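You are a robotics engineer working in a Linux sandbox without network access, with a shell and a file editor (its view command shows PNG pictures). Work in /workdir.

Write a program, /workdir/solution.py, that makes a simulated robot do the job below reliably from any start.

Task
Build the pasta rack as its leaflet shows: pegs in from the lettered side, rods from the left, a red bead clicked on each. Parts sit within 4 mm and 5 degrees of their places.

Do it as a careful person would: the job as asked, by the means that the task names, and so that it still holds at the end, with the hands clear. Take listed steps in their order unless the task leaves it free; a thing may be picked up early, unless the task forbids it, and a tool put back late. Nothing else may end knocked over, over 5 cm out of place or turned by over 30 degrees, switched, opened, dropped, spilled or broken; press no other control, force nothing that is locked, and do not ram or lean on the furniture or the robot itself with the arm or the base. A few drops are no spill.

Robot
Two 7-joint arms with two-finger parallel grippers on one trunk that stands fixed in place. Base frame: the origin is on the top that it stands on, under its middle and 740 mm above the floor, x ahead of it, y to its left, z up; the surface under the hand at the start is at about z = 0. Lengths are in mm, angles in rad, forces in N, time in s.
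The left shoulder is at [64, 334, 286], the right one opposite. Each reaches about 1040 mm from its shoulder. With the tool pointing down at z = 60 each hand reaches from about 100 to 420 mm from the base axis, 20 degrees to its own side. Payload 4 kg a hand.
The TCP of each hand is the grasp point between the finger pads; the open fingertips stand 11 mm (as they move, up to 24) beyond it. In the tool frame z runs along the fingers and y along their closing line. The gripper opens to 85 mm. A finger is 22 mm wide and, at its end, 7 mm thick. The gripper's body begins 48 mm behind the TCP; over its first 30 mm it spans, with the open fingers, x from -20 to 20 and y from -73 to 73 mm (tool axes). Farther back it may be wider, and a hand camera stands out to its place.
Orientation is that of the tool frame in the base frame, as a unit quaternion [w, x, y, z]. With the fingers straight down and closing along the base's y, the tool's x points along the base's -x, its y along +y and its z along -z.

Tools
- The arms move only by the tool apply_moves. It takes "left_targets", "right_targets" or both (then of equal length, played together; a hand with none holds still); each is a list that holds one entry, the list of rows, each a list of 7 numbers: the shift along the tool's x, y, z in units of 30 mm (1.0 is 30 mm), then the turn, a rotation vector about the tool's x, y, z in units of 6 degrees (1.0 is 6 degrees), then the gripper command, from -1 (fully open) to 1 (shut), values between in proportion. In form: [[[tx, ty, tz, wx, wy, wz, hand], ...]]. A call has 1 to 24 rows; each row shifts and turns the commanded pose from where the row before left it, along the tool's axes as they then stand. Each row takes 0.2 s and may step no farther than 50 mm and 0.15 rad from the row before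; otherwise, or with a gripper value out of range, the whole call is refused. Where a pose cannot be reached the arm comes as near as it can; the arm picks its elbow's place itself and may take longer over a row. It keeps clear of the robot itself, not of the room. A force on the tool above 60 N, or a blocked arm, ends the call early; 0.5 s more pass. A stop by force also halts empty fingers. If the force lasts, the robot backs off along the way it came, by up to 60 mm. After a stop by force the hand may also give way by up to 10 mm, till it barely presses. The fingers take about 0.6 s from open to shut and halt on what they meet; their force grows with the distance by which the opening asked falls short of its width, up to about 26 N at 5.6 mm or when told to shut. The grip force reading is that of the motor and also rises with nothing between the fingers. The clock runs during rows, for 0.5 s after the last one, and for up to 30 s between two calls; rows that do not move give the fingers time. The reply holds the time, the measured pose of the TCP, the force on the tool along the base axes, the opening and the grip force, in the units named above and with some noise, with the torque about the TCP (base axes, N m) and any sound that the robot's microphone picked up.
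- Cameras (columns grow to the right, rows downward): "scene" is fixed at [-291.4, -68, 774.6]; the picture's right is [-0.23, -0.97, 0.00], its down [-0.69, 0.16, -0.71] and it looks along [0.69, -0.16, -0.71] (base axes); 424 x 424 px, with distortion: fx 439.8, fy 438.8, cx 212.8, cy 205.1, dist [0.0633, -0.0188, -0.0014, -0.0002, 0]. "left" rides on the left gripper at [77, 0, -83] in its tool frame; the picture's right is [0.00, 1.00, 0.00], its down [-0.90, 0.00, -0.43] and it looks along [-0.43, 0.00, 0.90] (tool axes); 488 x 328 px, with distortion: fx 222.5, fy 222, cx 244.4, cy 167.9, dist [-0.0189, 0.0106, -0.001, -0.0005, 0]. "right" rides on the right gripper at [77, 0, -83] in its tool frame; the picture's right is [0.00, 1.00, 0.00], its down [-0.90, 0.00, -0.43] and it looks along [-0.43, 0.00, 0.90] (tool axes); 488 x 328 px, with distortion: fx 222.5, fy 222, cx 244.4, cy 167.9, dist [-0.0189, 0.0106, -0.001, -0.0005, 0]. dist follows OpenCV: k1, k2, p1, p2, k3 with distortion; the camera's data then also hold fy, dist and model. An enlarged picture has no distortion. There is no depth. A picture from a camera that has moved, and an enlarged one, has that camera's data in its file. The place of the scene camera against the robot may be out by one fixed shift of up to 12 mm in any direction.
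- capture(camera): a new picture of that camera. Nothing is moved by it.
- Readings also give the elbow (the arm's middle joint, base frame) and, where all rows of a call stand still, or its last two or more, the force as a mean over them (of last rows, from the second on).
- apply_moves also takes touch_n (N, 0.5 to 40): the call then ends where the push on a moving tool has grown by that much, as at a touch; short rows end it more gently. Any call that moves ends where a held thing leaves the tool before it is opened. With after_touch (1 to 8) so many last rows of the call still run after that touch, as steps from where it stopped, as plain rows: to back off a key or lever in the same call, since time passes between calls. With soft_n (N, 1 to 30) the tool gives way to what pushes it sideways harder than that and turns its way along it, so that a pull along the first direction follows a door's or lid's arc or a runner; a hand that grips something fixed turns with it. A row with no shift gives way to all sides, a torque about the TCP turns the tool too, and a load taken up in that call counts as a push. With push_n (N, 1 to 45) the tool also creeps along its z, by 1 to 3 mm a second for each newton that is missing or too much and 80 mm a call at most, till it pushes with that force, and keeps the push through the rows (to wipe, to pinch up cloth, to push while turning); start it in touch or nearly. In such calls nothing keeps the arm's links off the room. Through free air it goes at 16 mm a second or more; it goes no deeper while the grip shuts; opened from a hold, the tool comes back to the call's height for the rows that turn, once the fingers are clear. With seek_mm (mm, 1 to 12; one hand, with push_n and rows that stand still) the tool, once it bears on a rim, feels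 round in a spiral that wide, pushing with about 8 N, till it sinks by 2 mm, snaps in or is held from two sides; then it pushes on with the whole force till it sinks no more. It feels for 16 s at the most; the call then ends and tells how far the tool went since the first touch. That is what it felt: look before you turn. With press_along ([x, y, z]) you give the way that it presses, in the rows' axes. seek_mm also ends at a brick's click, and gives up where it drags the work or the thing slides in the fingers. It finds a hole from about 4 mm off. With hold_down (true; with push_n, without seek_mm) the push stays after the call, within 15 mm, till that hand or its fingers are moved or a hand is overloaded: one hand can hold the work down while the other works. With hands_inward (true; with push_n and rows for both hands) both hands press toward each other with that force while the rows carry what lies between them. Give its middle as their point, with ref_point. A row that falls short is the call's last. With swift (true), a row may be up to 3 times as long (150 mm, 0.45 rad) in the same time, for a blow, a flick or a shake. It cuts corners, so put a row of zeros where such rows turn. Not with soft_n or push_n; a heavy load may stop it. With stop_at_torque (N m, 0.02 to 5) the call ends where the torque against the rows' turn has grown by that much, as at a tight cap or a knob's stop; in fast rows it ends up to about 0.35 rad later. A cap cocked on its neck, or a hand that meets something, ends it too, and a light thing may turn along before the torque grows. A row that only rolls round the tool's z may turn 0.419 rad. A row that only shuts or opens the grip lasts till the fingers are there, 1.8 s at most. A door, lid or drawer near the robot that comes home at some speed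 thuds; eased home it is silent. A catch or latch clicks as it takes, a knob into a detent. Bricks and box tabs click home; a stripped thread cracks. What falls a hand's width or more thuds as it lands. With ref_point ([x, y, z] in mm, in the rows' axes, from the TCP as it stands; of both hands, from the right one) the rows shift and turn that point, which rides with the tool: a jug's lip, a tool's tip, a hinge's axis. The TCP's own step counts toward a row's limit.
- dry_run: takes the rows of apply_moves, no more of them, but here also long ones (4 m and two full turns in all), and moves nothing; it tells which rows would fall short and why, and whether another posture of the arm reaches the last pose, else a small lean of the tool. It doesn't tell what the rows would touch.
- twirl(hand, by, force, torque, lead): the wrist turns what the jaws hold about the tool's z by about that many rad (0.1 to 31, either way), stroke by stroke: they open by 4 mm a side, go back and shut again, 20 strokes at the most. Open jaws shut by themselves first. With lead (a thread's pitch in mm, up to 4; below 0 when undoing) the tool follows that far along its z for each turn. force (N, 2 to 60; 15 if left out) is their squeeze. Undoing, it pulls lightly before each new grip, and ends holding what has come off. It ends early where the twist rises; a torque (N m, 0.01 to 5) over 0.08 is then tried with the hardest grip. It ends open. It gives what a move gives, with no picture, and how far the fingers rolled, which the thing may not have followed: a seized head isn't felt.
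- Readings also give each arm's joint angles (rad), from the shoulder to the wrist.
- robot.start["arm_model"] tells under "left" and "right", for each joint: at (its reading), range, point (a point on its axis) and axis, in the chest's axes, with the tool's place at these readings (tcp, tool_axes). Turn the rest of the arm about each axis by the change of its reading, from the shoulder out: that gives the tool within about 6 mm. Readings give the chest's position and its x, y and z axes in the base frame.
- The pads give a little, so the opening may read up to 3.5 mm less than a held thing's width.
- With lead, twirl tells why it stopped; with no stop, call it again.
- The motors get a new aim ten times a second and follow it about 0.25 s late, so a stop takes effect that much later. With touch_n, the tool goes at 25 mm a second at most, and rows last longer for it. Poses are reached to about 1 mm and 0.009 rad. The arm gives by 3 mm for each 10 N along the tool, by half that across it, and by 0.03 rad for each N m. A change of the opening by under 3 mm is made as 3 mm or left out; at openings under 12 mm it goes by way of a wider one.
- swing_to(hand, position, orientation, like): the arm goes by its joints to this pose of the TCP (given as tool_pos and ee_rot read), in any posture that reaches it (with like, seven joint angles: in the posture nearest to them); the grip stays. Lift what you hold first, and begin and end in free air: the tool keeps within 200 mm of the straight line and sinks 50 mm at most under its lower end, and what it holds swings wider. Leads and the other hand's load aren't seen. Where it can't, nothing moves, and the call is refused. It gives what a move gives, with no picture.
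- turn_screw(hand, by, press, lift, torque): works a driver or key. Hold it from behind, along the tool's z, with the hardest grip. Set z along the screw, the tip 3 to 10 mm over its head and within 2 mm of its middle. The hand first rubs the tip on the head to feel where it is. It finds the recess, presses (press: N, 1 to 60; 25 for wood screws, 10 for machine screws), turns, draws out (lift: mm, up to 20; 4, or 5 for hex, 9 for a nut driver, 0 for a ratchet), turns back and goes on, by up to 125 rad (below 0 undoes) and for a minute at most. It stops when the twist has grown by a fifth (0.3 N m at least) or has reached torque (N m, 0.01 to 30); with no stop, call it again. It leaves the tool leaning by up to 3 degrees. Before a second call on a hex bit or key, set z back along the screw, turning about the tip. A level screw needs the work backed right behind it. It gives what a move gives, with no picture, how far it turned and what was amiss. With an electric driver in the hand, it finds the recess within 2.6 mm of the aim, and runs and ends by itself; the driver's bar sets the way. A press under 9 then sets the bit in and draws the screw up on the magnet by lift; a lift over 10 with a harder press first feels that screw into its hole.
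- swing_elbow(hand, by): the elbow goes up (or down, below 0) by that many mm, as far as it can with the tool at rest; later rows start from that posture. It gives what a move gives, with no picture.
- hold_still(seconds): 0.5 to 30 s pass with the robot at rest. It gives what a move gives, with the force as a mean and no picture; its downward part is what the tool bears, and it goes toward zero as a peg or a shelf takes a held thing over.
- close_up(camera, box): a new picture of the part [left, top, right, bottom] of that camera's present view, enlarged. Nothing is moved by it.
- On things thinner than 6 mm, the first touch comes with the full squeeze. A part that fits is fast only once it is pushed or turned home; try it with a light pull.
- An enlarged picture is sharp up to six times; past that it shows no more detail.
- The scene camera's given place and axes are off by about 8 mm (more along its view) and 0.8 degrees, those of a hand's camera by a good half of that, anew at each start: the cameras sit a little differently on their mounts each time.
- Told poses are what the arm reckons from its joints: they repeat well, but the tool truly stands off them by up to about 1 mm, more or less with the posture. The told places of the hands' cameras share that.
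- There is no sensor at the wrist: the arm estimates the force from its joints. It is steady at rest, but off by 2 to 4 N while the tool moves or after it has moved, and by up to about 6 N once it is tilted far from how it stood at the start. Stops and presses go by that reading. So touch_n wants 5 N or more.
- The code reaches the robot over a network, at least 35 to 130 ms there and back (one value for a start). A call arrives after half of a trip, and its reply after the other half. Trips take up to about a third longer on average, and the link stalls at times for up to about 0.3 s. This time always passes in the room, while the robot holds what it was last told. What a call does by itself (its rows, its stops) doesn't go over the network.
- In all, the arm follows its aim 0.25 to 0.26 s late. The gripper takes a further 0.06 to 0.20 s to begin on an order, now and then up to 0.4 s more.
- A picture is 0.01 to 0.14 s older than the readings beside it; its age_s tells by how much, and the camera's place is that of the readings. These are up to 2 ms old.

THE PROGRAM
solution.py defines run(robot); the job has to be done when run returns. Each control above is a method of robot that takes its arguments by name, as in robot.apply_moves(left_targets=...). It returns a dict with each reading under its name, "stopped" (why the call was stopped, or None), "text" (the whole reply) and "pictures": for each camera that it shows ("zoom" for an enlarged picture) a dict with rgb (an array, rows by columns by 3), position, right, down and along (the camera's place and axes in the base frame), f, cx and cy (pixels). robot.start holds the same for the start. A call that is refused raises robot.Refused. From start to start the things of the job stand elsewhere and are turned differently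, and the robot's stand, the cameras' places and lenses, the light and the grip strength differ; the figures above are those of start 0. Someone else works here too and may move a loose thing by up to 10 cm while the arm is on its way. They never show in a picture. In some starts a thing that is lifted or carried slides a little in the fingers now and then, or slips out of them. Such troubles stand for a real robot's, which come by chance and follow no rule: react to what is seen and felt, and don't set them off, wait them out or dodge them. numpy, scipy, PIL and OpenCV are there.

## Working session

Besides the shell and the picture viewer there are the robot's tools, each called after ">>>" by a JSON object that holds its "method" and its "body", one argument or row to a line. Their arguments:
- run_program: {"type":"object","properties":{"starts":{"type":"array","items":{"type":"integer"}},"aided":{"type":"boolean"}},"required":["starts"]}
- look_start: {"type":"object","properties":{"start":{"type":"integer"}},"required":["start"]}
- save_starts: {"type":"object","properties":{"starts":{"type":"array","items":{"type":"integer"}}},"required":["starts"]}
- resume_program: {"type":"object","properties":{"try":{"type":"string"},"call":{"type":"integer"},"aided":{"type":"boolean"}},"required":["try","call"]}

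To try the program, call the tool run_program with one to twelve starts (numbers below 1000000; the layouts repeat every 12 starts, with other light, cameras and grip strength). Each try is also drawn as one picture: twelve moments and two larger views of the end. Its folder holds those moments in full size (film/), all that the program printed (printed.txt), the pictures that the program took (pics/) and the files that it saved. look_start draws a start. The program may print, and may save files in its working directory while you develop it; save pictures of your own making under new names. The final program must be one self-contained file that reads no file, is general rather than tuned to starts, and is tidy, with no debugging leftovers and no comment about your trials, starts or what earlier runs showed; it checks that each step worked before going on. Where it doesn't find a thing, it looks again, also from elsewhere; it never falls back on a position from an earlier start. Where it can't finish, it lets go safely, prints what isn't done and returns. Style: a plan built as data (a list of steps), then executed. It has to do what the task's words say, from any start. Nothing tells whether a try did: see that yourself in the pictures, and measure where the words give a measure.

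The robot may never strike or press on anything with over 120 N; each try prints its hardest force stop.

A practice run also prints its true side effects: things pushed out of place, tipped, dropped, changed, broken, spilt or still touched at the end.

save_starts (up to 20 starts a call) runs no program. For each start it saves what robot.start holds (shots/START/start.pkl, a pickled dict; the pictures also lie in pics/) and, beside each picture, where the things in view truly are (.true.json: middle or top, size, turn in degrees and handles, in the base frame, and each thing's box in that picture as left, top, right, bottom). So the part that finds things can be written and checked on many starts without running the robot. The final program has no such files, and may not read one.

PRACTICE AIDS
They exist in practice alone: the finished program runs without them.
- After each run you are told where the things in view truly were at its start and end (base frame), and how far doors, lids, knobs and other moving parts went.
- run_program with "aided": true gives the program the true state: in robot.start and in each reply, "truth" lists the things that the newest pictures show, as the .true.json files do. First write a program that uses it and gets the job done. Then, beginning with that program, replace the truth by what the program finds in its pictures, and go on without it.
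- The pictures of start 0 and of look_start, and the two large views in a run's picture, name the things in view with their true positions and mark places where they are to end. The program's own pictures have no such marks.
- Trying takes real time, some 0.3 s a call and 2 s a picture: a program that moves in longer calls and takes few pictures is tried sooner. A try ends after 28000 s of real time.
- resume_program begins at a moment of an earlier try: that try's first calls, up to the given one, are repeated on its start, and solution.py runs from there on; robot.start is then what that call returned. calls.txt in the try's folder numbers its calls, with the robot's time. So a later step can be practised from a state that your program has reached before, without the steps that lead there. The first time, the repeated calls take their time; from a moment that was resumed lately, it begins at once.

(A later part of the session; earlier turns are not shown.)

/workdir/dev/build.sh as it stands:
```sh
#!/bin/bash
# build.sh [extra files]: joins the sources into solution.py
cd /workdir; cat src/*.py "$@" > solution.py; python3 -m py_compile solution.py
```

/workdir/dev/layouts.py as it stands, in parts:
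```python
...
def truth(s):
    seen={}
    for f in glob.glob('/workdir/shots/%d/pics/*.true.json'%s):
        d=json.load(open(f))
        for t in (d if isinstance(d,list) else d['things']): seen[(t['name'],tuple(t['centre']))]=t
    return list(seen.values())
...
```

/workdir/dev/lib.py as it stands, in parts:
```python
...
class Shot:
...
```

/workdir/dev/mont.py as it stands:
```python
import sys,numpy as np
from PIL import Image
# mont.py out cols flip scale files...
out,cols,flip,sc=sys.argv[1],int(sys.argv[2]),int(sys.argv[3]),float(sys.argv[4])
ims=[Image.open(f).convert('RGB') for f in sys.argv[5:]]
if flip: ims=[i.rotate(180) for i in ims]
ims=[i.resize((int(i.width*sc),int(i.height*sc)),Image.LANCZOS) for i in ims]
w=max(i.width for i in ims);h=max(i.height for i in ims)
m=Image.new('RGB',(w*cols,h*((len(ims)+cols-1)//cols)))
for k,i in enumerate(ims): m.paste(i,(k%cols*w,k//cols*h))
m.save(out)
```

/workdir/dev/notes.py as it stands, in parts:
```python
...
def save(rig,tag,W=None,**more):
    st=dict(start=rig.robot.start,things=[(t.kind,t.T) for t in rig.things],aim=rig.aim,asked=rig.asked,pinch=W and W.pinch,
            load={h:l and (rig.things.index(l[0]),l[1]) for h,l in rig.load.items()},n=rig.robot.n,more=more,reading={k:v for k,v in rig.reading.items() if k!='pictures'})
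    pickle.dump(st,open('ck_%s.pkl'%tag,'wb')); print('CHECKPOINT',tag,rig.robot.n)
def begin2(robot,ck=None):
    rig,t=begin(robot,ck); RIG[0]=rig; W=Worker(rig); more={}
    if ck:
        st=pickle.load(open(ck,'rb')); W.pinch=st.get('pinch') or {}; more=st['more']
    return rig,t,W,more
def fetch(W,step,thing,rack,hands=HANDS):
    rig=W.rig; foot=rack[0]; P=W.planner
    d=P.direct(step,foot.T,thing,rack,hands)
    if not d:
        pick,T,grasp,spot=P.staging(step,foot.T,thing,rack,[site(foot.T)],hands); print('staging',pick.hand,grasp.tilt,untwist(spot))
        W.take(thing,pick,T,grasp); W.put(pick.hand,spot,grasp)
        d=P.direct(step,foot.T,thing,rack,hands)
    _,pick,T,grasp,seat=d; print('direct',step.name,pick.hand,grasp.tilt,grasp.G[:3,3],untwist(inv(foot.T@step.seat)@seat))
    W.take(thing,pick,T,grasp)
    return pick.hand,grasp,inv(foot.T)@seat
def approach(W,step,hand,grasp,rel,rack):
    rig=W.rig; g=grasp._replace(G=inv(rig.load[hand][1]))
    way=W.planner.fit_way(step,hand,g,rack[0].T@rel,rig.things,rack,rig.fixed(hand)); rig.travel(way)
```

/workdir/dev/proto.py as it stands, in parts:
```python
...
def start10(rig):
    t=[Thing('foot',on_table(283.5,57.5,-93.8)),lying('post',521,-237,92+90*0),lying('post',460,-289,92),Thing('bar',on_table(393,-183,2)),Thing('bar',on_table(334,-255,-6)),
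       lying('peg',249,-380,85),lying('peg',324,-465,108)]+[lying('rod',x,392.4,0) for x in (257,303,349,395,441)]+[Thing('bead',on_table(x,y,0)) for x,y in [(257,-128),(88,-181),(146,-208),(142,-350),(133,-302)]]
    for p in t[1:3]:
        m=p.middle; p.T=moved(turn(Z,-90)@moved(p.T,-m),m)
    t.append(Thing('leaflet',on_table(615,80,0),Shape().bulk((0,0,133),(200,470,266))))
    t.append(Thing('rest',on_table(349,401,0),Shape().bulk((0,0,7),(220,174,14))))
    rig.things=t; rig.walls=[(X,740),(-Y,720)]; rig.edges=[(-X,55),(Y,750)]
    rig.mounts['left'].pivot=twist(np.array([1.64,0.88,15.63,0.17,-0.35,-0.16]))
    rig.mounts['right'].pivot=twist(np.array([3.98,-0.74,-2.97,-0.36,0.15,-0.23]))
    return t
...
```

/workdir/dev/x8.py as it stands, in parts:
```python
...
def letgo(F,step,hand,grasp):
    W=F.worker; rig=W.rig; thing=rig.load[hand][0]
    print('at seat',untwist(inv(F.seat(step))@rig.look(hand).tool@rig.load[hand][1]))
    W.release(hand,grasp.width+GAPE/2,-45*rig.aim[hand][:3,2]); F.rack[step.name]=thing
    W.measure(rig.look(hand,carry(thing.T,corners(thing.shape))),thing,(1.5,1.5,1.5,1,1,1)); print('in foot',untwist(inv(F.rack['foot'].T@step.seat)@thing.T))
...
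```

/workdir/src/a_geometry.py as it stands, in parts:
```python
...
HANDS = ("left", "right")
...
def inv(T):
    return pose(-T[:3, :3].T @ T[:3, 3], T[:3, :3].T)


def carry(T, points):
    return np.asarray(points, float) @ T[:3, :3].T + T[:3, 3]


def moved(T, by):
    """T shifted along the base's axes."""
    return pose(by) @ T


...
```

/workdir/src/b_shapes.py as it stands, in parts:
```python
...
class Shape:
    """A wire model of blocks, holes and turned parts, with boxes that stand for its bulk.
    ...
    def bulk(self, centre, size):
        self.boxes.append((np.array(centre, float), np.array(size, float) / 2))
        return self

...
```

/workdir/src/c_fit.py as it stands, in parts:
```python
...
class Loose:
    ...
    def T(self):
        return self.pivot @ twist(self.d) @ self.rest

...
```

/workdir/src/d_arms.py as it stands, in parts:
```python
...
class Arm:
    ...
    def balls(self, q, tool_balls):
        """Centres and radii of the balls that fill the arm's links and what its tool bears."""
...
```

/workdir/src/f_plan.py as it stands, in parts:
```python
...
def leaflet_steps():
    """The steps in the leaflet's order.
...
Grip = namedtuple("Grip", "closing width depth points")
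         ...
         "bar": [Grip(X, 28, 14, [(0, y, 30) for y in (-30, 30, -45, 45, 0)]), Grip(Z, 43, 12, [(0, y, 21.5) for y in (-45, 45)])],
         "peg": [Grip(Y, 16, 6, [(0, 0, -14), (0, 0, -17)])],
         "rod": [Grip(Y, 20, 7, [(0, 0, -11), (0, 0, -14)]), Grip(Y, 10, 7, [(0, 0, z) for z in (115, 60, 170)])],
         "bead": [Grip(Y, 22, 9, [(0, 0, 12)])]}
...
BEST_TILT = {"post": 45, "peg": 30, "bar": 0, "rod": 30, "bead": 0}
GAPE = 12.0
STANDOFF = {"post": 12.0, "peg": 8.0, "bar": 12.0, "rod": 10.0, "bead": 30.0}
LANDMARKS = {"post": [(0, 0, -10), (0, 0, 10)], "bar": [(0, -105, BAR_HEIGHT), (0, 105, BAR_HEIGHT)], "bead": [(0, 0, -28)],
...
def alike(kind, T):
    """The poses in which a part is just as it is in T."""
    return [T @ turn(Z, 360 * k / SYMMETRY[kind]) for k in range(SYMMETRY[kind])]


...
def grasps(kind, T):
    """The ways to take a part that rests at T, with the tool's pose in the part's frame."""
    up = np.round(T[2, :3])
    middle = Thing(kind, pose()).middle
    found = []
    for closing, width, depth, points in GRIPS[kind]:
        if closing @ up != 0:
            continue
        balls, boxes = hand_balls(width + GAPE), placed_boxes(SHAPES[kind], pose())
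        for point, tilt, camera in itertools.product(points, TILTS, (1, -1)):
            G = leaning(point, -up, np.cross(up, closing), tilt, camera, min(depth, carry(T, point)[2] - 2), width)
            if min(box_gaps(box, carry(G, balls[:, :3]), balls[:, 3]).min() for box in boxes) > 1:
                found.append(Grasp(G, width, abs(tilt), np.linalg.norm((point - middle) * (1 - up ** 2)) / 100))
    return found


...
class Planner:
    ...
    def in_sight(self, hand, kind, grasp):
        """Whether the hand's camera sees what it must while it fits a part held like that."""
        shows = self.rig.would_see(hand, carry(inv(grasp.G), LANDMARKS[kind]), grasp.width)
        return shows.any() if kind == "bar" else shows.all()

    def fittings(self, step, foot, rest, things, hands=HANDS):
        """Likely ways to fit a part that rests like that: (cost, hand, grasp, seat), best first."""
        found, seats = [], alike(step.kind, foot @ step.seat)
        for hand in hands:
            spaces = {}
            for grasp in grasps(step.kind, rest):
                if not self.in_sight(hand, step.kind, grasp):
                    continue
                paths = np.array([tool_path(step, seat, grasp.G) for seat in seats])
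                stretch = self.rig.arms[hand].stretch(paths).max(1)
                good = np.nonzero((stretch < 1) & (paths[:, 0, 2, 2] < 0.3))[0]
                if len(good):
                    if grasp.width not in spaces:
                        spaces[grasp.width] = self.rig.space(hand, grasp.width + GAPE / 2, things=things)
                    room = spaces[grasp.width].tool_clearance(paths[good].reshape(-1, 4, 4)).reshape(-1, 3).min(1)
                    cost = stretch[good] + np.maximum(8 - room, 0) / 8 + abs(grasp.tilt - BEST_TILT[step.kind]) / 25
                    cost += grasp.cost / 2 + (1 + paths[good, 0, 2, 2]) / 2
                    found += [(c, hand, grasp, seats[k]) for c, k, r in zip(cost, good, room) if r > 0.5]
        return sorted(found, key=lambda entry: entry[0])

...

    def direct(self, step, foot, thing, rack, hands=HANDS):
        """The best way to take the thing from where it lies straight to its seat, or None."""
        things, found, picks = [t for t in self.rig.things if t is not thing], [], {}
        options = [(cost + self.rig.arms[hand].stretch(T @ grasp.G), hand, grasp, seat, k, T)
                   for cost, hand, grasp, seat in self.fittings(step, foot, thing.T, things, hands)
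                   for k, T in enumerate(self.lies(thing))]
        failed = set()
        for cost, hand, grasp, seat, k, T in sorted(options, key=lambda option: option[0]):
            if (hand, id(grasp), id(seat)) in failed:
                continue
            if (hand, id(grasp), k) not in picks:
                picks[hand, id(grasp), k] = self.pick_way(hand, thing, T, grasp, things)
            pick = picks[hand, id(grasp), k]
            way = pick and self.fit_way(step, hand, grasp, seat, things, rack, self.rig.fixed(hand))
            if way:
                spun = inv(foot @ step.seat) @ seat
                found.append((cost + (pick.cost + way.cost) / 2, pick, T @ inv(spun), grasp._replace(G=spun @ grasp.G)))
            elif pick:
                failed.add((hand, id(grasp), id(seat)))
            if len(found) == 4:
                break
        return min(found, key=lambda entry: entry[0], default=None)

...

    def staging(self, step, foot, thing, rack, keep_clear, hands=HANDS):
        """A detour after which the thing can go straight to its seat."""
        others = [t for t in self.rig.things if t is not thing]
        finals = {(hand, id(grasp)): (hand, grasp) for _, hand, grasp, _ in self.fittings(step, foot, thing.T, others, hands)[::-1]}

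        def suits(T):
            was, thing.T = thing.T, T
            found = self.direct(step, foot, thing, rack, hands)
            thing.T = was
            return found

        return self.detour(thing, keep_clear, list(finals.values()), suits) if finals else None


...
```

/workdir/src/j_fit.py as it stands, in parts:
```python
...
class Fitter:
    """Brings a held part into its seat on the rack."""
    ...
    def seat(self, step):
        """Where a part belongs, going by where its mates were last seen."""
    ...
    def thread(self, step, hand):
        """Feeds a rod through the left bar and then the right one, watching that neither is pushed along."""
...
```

```bash
cd /workdir && python3 dev/mont.py /tmp/m.png 2 0 2 shots/10/pics/*left.png shots/10/pics/*scene.png shots/3/pics/*scene.png shots/3/pics/*left.png; ls shots/10/pics; python3 - <<'EOF'
import sys; sys.path.insert(0,'/workdir/dev')
from layouts import *
for s in range(12):
    for t in truth(s):
        if 'rest' in t['name'] or 'leaf' in t['name']: print(s,t)
EOF
```

```text
000_left.json
000_left.png
000_left.true.json
000_right.json
000_right.png
000_right.true.json
000_scene.json
000_scene.png
000_scene.true.json
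5 {'name': 'leaflet', 'centre': [577.0, 377.0, 133.0], 'size': [420.0, 193.0, 265.0], 'yaw': -94.0, 'tilt': 0, 'foot_top_z': [0.0, 265.0], 'box': [33, 152, 330, 335]}
7 {'name': 'rod rest', 'centre': [264.0, 680.0, 10.0], 'size': [174.0, 220.0, 20.0], 'yaw': -91.0, 'tilt': 0, 'foot_top_z': [0.0, 20.0], 'box': [209, 96, 304, 200]}
7 {'name': 'leaflet', 'centre': [516.0, 365.0, 133.0], 'size': [420.0, 193.0, 265.0], 'yaw': -91.0, 'tilt': 0, 'foot_top_z': [0.0, 265.0], 'box': [-8, 208, 212, 336]}
```

View /tmp/m.png

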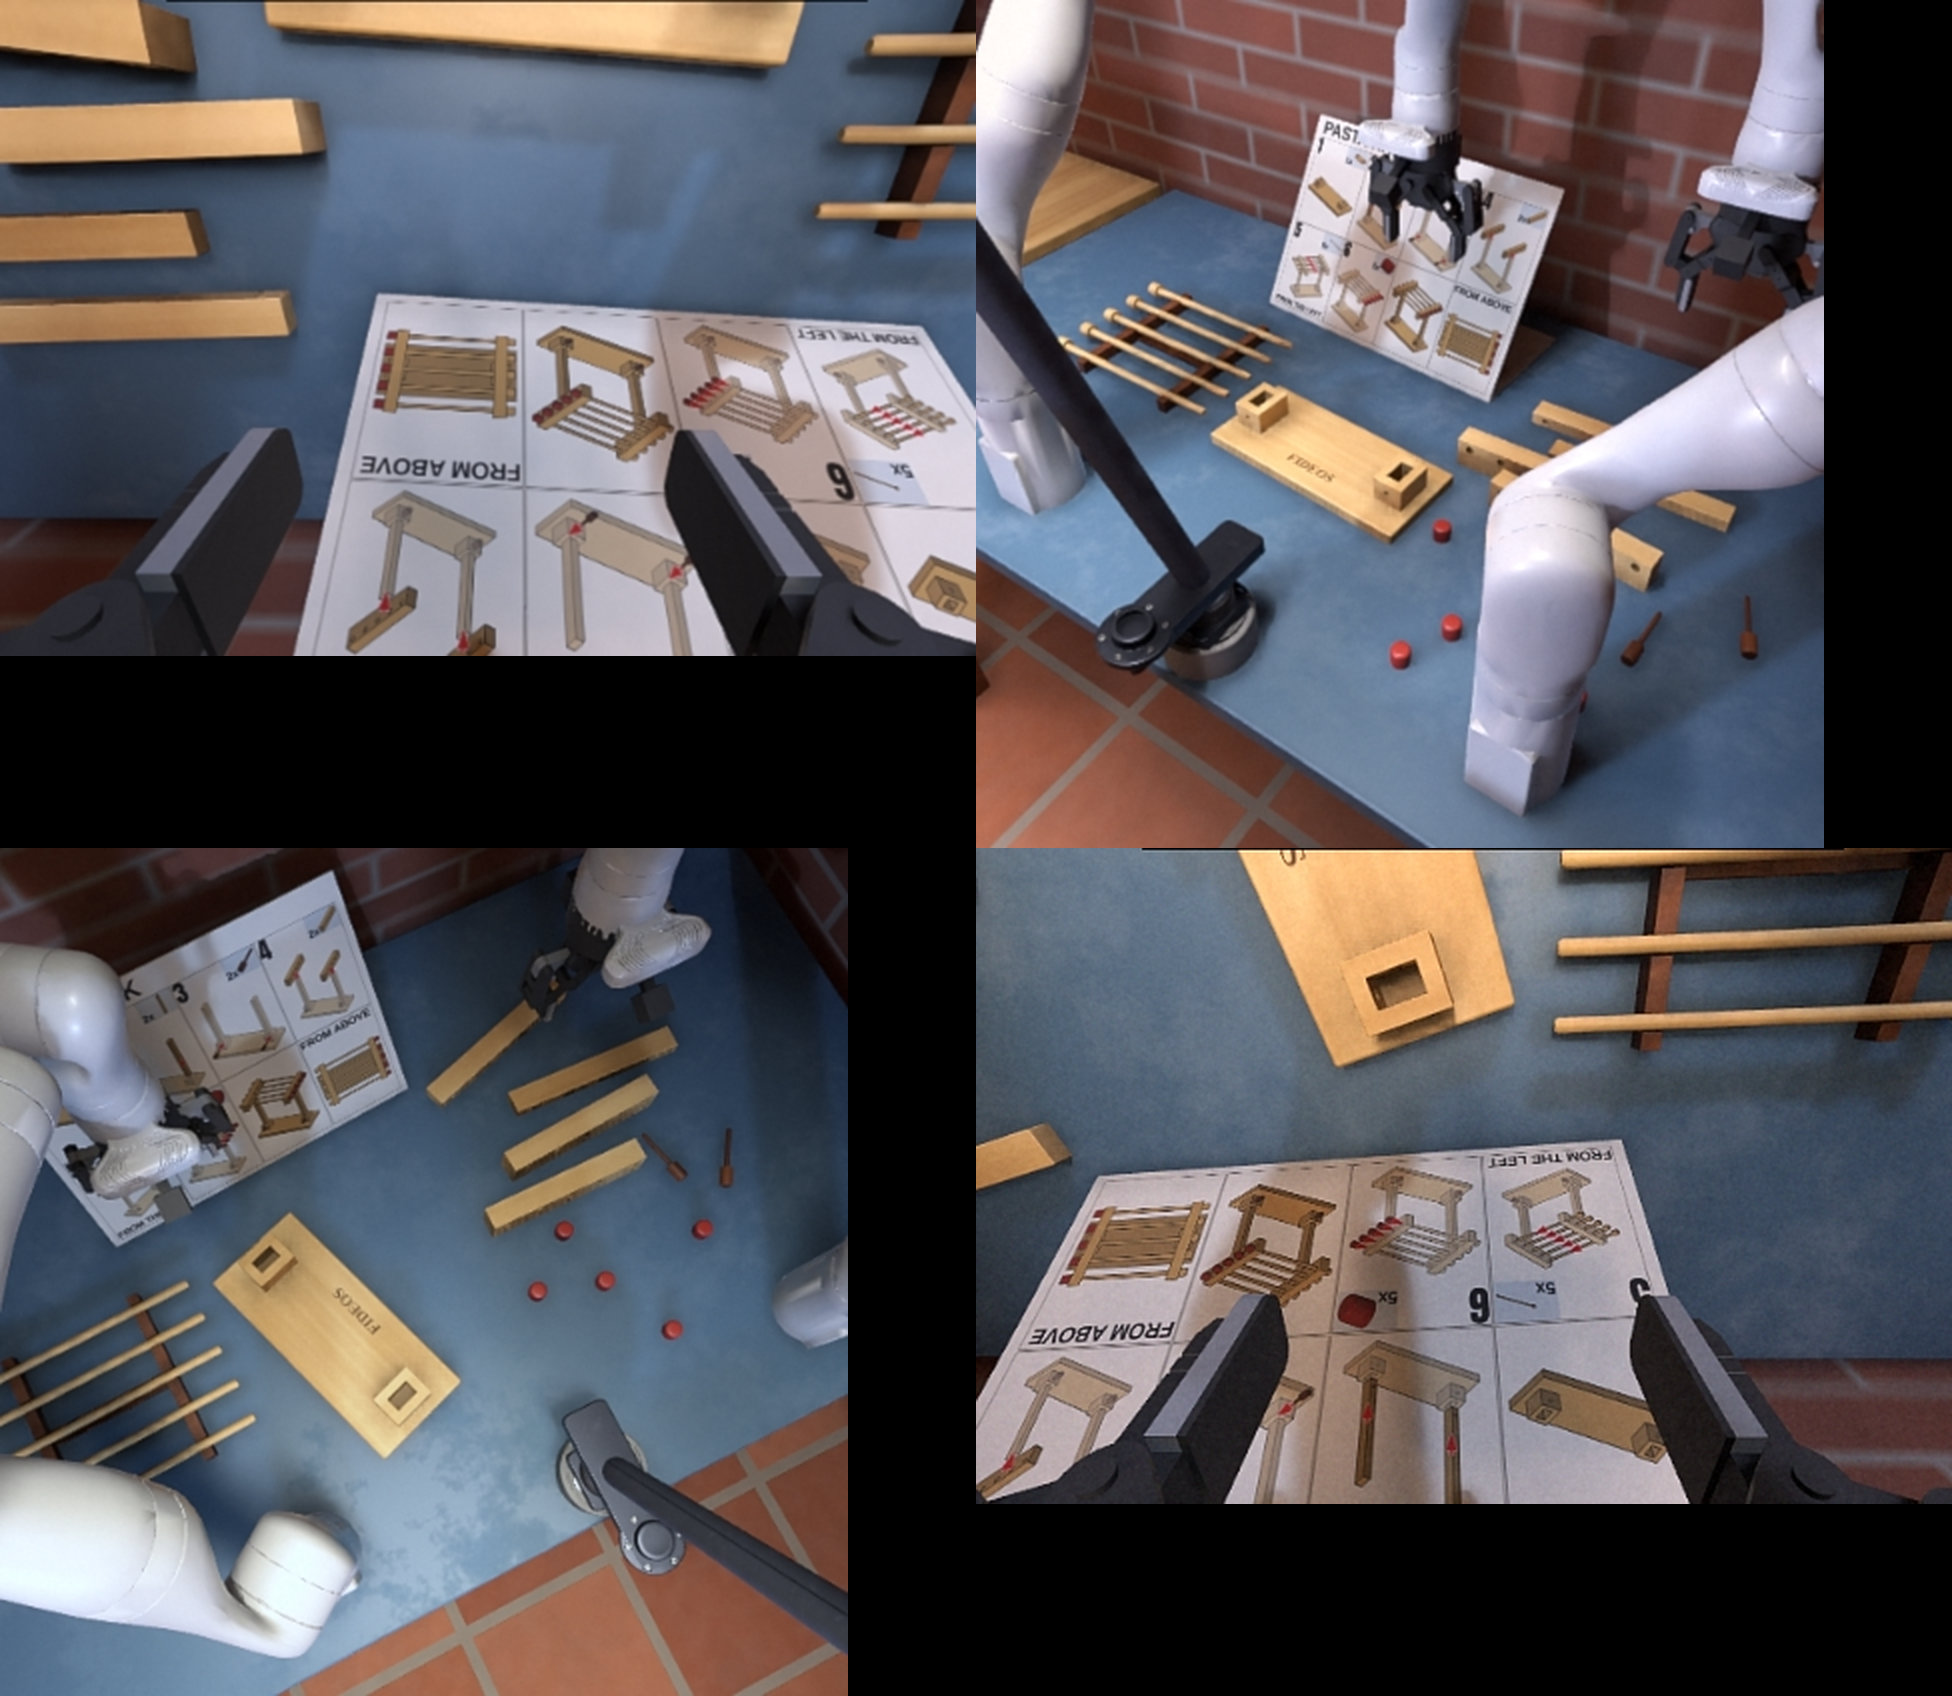

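```bash
cd /workdir && python3 - <<'EOF'
import re
p='src/f_plan.py'; s=open(p).read()
s=s.replace('''         "peg": [Grip(Y, 16, 6, [(0, 0, -14), (0, 0, -17)])],
         "rod": [Grip(Y, 20, 7, [(0, 0, -11), (0, 0, -14)]), Grip(Y, 10, 7, [(0, 0, z) for z in (115, 60, 170)])],''',
'''         "peg": [Grip(Y, 16, 6, [(0, 0, -14)])],
         "rod": [Grip(Y, 20, 13, [(0, 0, -8)]), Grip(Y, 10, 7, [(0, 0, z) for z in (115, 60, 170)])],''')
s=s.replace('''min(depth, carry(T, point)[2] - 2), width)
''','''min(depth, carry(T, point)[2] - 2), width)
            if point[2] < 0:
                G = moved(G, -max(carry(G, balls[:, :3])[balls[:, 3] < 4, 2].max() + 3.8 + HEAD_ROOM, 0) * Z)
''')
s=s.replace("GAPE = 12.0\n","GAPE, HEAD_ROOM = 12.0, 1.5\n")
s=s.replace('''                if not self.in_sight(hand, step.kind, grasp):
                    continue''','''                if (step.kind, grasp.width) == ("rod", 10) or not self.in_sight(hand, step.kind, grasp):
                    continue''')
open(p,'w').write(s)
p='dev/proto.py'; s=open(p).read()
s=s.replace("Shape().bulk((0,0,7),(220,174,14))","Shape().bulk((0,80,7),(220,14,14)).bulk((0,-80,7),(220,14,14)).bulk((0,0,4),(20,160,8))")
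open(p,'w').write(s)
EOF
cat > /tmp/t1.py <<'EOF'
exec(open('/workdir/dev/lib.py').read()); exec(open('/workdir/dev/proto.py').read()); exec(open('/workdir/dev/notes.py').read())
rig,t,W,more=begin2(Shot(10),'runs/022_start10/ck_done5.pkl')
P=W.planner; S=leaflet_steps(); rack={n:t[i] for n,i in more['rack'].items()}
foot=t[0]
for st in S[6:11:2]:
  for thing in t[7:12]:
    t0=time.time(); d=P.direct(st,foot.T,thing,list(rack.values()))
    print(st.name,thing.T[:3,3],d and (round(d[0],2),d[1].hand,d[3].tilt,d[3].G[:3,3],d[3].G[:3,2],d[3].G[:3,0]),round(time.time()-t0,1))
EOF
python3 /tmp/t1.py
```

```text
rod 1 [257.  518.9  19. ] (np.float64(4.57), 'left', 27, array([ 12.42,  -4.52, -20.85]), array([-0.84,  0.3 ,  0.45]), array([-0.43,  0.16, -0.89])) 0.3
rod 1 [303.  518.9  19. ] (np.float64(4.54), 'left', 27, array([ 12.42,  -4.52, -20.85]), array([-0.84,  0.3 ,  0.45]), array([-0.43,  0.16, -0.89])) 0.3
rod 1 [349.  518.9  19. ] (np.float64(4.54), 'left', 27, array([ 12.42,  -4.52, -20.85]), array([-0.84,  0.3 ,  0.45]), array([-0.43,  0.16, -0.89])) 0.3
rod 1 [395.  518.9  19. ] (np.float64(4.55), 'left', 27, array([ 12.42,  -4.52, -20.85]), array([-0.84,  0.3 ,  0.45]), array([-0.43,  0.16, -0.89])) 0.3
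rod 1 [441.  518.9  19. ] (np.float64(4.56), 'left', 27, array([ 12.42,  -4.52, -20.85]), array([-0.84,  0.3 ,  0.45]), array([-0.43,  0.16, -0.89])) 0.3
rod 3 [257.  518.9  19. ] (np.float64(4.49), 'left', 27, array([ 13.22,  -0.  , -20.85]), array([-0.89,  0.  ,  0.45]), array([-0.45, -0.  , -0.89])) 0.2
rod 3 [303.  518.9  19. ] (np.float64(4.47), 'left', 27, array([ 13.22,  -0.  , -20.85]), array([-0.89,  0.  ,  0.45]), array([-0.45, -0.  , -0.89])) 0.3
rod 3 [349.  518.9  19. ] (np.float64(4.46), 'left', 27, array([ 13.22,  -0.  , -20.85]), array([-0.89,  0.  ,  0.45]), array([-0.45, -0.  , -0.89])) 0.2
rod 3 [395.  518.9  19. ] (np.float64(4.47), 'left', 27, array([ 13.22,  -0.  , -20.85]), array([-0.89,  0.  ,  0.45]), array([-0.45, -0.  , -0.89])) 0.2
rod 3 [441.  518.9  19. ] (np.float64(4.49), 'left', 27, array([ 13.22,  -0.  , -20.85]), array([-0.89,  0.  ,  0.45]), array([-0.45, -0.  , -0.89])) 0.2
rod 5 [257.  518.9  19. ] None 0.1
rod 5 [303.  518.9  19. ] None 0.1
rod 5 [349.  518.9  19. ] None 0.1
rod 5 [395.  518.9  19. ] None 0.1
rod 5 [441.  518.9  19. ] None 0.1
```

```bash
cd /workdir && python3 - <<'EOF'
p='src/f_plan.py'; s=open(p).read()
s=s.replace('def fittings(self, step, foot, rest, things, hands=HANDS):','def fittings(self, step, target, rest, things, hands=HANDS):')
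s=s.replace('alike(step.kind, foot @ step.seat)','alike(step.kind, target)')
s=s.replace('def direct(self, step, foot, thing, rack, hands=HANDS):','def direct(self, step, target, thing, rack, hands=HANDS):')
s=s.replace('self.fittings(step, foot, thing.T','self.fittings(step, target, thing.T')
s=s.replace('spun = inv(foot @ step.seat) @ seat','spun = inv(target) @ seat')
s=s.replace('def staging(self, step, foot, thing','def staging(self, step, target, thing')
s=s.replace('self.direct(step, foot, thing','self.direct(step, target, thing')
open(p,'w').write(s)
p='dev/x8.py'; s=open(p).read()
s=s.replace('P.direct(step,foot.T,','P.direct(step,F.seat(step),').replace('P.staging(step,foot.T,','P.staging(step,F.seat(step),')
open(p,'w').write(s)
EOF
cat > dev/x13.py <<'EOF'
def run(robot):
    rig,t,W,more=begin2(robot,'/workdir/runs/022_start10/ck_done5.pkl'); F=Fitter(W); F.rack={n:t[i] for n,i in more['rack'].items()}; S=leaflet_steps()
    for k,th in ((6,t[7]),(7,t[8])):
        st=S[k]; hand,g=fetch(F,st,th)
        F.approach(st,hand,g); F.thread(st,hand)
        letgo(F,st,hand,g)
        save(rig,'done%d'%k,W,rack={n:t.index(x) for n,x in F.rack.items()})
EOF
dev/build.sh dev/proto.py dev/notes.py dev/x8.py dev/x13.py; tail -5 runs/022_start10/calls.txt | cut -c1-200; grep CHECK runs/022_start10/printed.txt
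```

```text
106 171.6 s apply_moves
107 171.7 s capture
108 173.3 s apply_moves
109 174.8 s apply_moves
110 174.9 s capture
CHECKPOINT done0 25
CHECKPOINT done1 51
CHECKPOINT done4 91
CHECKPOINT done5 117
```

>>> {"method": "resume_program", "body": {
  "try": "022_start10",
  "call": 110
}}

```text
start 10: the program ran to its end; ended at 361 s after 150 calls; force stops 0; side effects: none; picture: runs/023_start10/film.png
truly, at the start (base frame, mm): rack foot middle [283.0, 58.0, 27.0], turned -94.0 degrees; rack post middle [521.0, -237.0, 9.0], turned 92.0 degrees; cross bar middle [393.0, -183.0, 22.0], turned 2.0 degrees; locking peg middle [249.0, -380.0, 8.0], turned -95.0 degrees; rack post middle [460.0, -289.0, 9.0], turned 92.0 degrees; cross bar middle [334.0, -255.0, 22.0], turned -6.0 degrees; locking peg middle [324.0, -465.0, 8.0], turned -72.0 degrees; drying rod middle [257.0, 393.0, 19.0], turned 0.0 degrees; drying rod middle [303.0, 392.0, 19.0], turned 0.0 degrees; drying rod middle [349.0, 392.0, 19.0], turned 0.0 degrees; drying rod middle [395.0, 392.0, 19.0], turned 0.0 degrees; drying rod middle [441.0, 392.0, 19.0], turned 0.0 degrees; end bead middle [257.0, -128.0, 11.0], turned -57.0 degrees; end bead middle [88.0, -181.0, 11.0], turned -26.0 degrees; end bead middle [146.0, -208.0, 11.0], turned -114.0 degrees; end bead middle [142.0, -350.0, 11.0], turned -123.0 degrees
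truly, at the end (base frame, mm): rack foot middle [271.0, 25.0, 27.0], turned -83.0 degrees; rack post middle [258.0, 139.0, 135.0], turned 97.0 degrees; cross bar middle [285.0, -89.0, 254.0], turned -83.0 degrees; locking peg middle [249.0, -380.0, 8.0], turned -95.0 degrees; rack post middle [285.0, -89.0, 135.0], turned -83.0 degrees; cross bar middle [258.0, 138.0, 254.0], turned -83.0 degrees; locking peg middle [324.0, -465.0, 8.0], turned -72.0 degrees; drying rod middle [175.0, 60.0, 259.0], turned 170.0 degrees; drying rod middle [227.0, 24.0, 262.0], turned -173.0 degrees; drying rod middle [348.0, 392.0, 19.0], turned 0.0 degrees; drying rod middle [394.0, 392.0, 19.0], turned 0.0 degrees; drying rod middle [440.0, 392.0, 19.0], turned 0.0 degrees; end bead middle [259.0, -139.0, 11.0], turned -59.0 degrees; end bead middle [88.0, -181.0, 11.0], turned -26.0 degrees; end bead middle [146.0, -208.0, 11.0], turned -114.0 degrees; end bead middle [142.0, -350.0, 11.0], turned -123.0 degrees
[0.54 0.13 0.6  0.44 0.26 0.24] 
#242 before t=329.1 pos [177.5 443.6 274.2] F [-1.   1.5  1.5] M [0.13, 0.05, 0.19] open 20.0 45.1 | None | []
#243 measure bar sup 1.00 1.00 n 36 [-0.61  0.   -0.02  0.04 -0.15 -0.11] [2.17 2.5  0.35 0.4  0.62 1.16] 
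#243 measure bar sup 0.97 0.89 n 69 [ 0.5  -1.91  0.14 -0.12 -0.02  0.14] [2.42 0.64 0.3  0.34 0.59 1.19] 
#244 held rod sup 0.96 0.26 n 311 [-0.01  0.03  0.04 -0.03 -0.15 -0.05] [0.54 0.13 0.6  0.44 0.25 0.24] 
#249 entered t=336.0 pos [182.7 424.2 270.5] F [ 0.5 -0.3  1.6] M [0.23, 0.21, -0.07] open 20.0 45.5 | None | []
#250 measure bar sup 0.99 0.96 n 44 [ 1.42  0.74  0.11 -0.22  0.39  0.24] [2.16 0.92 0.35 0.41 0.59 1.16] 
#250 held rod sup 0.99 0.98 n 147 [-0.02 -0.04  0.05 -0.05 -0.22 -0.1 ] [0.57 0.16 0.68 0.44 0.41 0.24] 
given 1.6022009111802182 [  -4.62    1.85 -260.24    0.22    0.47    0.1 ]
#252 before t=346.2 pos [209.5 214.3 275.5] F [-1.4 -0.6  0.5] M [0.34, 0.01, 0.14] open 20.0 44.3 | None | []
#253 measure bar sup 1.00 1.00 n 24 [ 0.46  0.02  0.37 -0.19 -0.12  0.04] [2.43 2.5  0.37 0.46 0.68 1.19] 
#253 measure bar sup 0.94 0.90 n 22 [ 0.49  0.01  0.23 -0.18 -0.1   0.06] [2.25 2.5  0.41 0.53 0.53 1.18] 
#253 held rod sup 0.92 0.79 n 81 [-0.1  -0.03 -0.04 -0.12  0.64 -0.23] [0.66 0.18 0.71 0.44 0.4  0.24] 
#258 entered t=352.1 pos [209.1 194.7 276.7] F [-0.6  0.4  0.1] M [0.22, 0.11, 0.08] open 19.6 44.5 | None | []
#259 measure bar sup 1.00 1.00 n 23 [-0.18  0.   -0.13  0.12  0.04 -0.03] [2.42 2.5  0.39 0.46 0.69 1.19] 
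#260 held rod sup 0.97 0.90 n 173 [-0.06 -0.03 -0.18 -0.13  1.19 -0.23] [0.46 0.15 0.58 0.44 0.33 0.25] 
given -0.19842208709838718 [  1.51   1.73 -30.12   0.16  -1.33  -0.03]
#262 measure bar sup 0.97 0.95 n 39 [-2.02 20.67 -0.28  0.36 -0.2   1.12] [1.37 1.52 0.49 0.5  0.62 1.33] WIDE
#262 measure bar sup 0.96 0.90 n 26 [ 0.21  0.11  0.16 -0.15 -0.03  0.03] [2.45 1.63 0.44 0.55 0.68 1.19] 
#262 held rod sup 0.99 0.99 n 89 [-0.05 -0.02 -0.04  0.01  0.64  0.03] [0.65 0.28 0.78 0.44 0.58 0.27] 
#263 home t=357.6 pos [222.3 168.7 275.6] F [-4.5  0.5  3.1] M [0.09, -0.07, 0.16] open 19.6 45.2 | stopped in row 6 (left hand): the force on the tool changed by as much as was asked; the commanded pose now lies on the row's line, as far along as the tool got | []
at seat [ 1.23 13.2   0.06  2.48 -0.54 -0.46]
#267 measure rod sup 0.84 0.68 n 133 [-0.92  3.57 -0.54 -0.53 -0.05  3.03] [0.79 1.55 1.17 0.6  1.   0.41] WIDE
in foot [-0.77 32.61 40.08 10.6   0.27 -0.38]
CHECKPOINT done7 267
```

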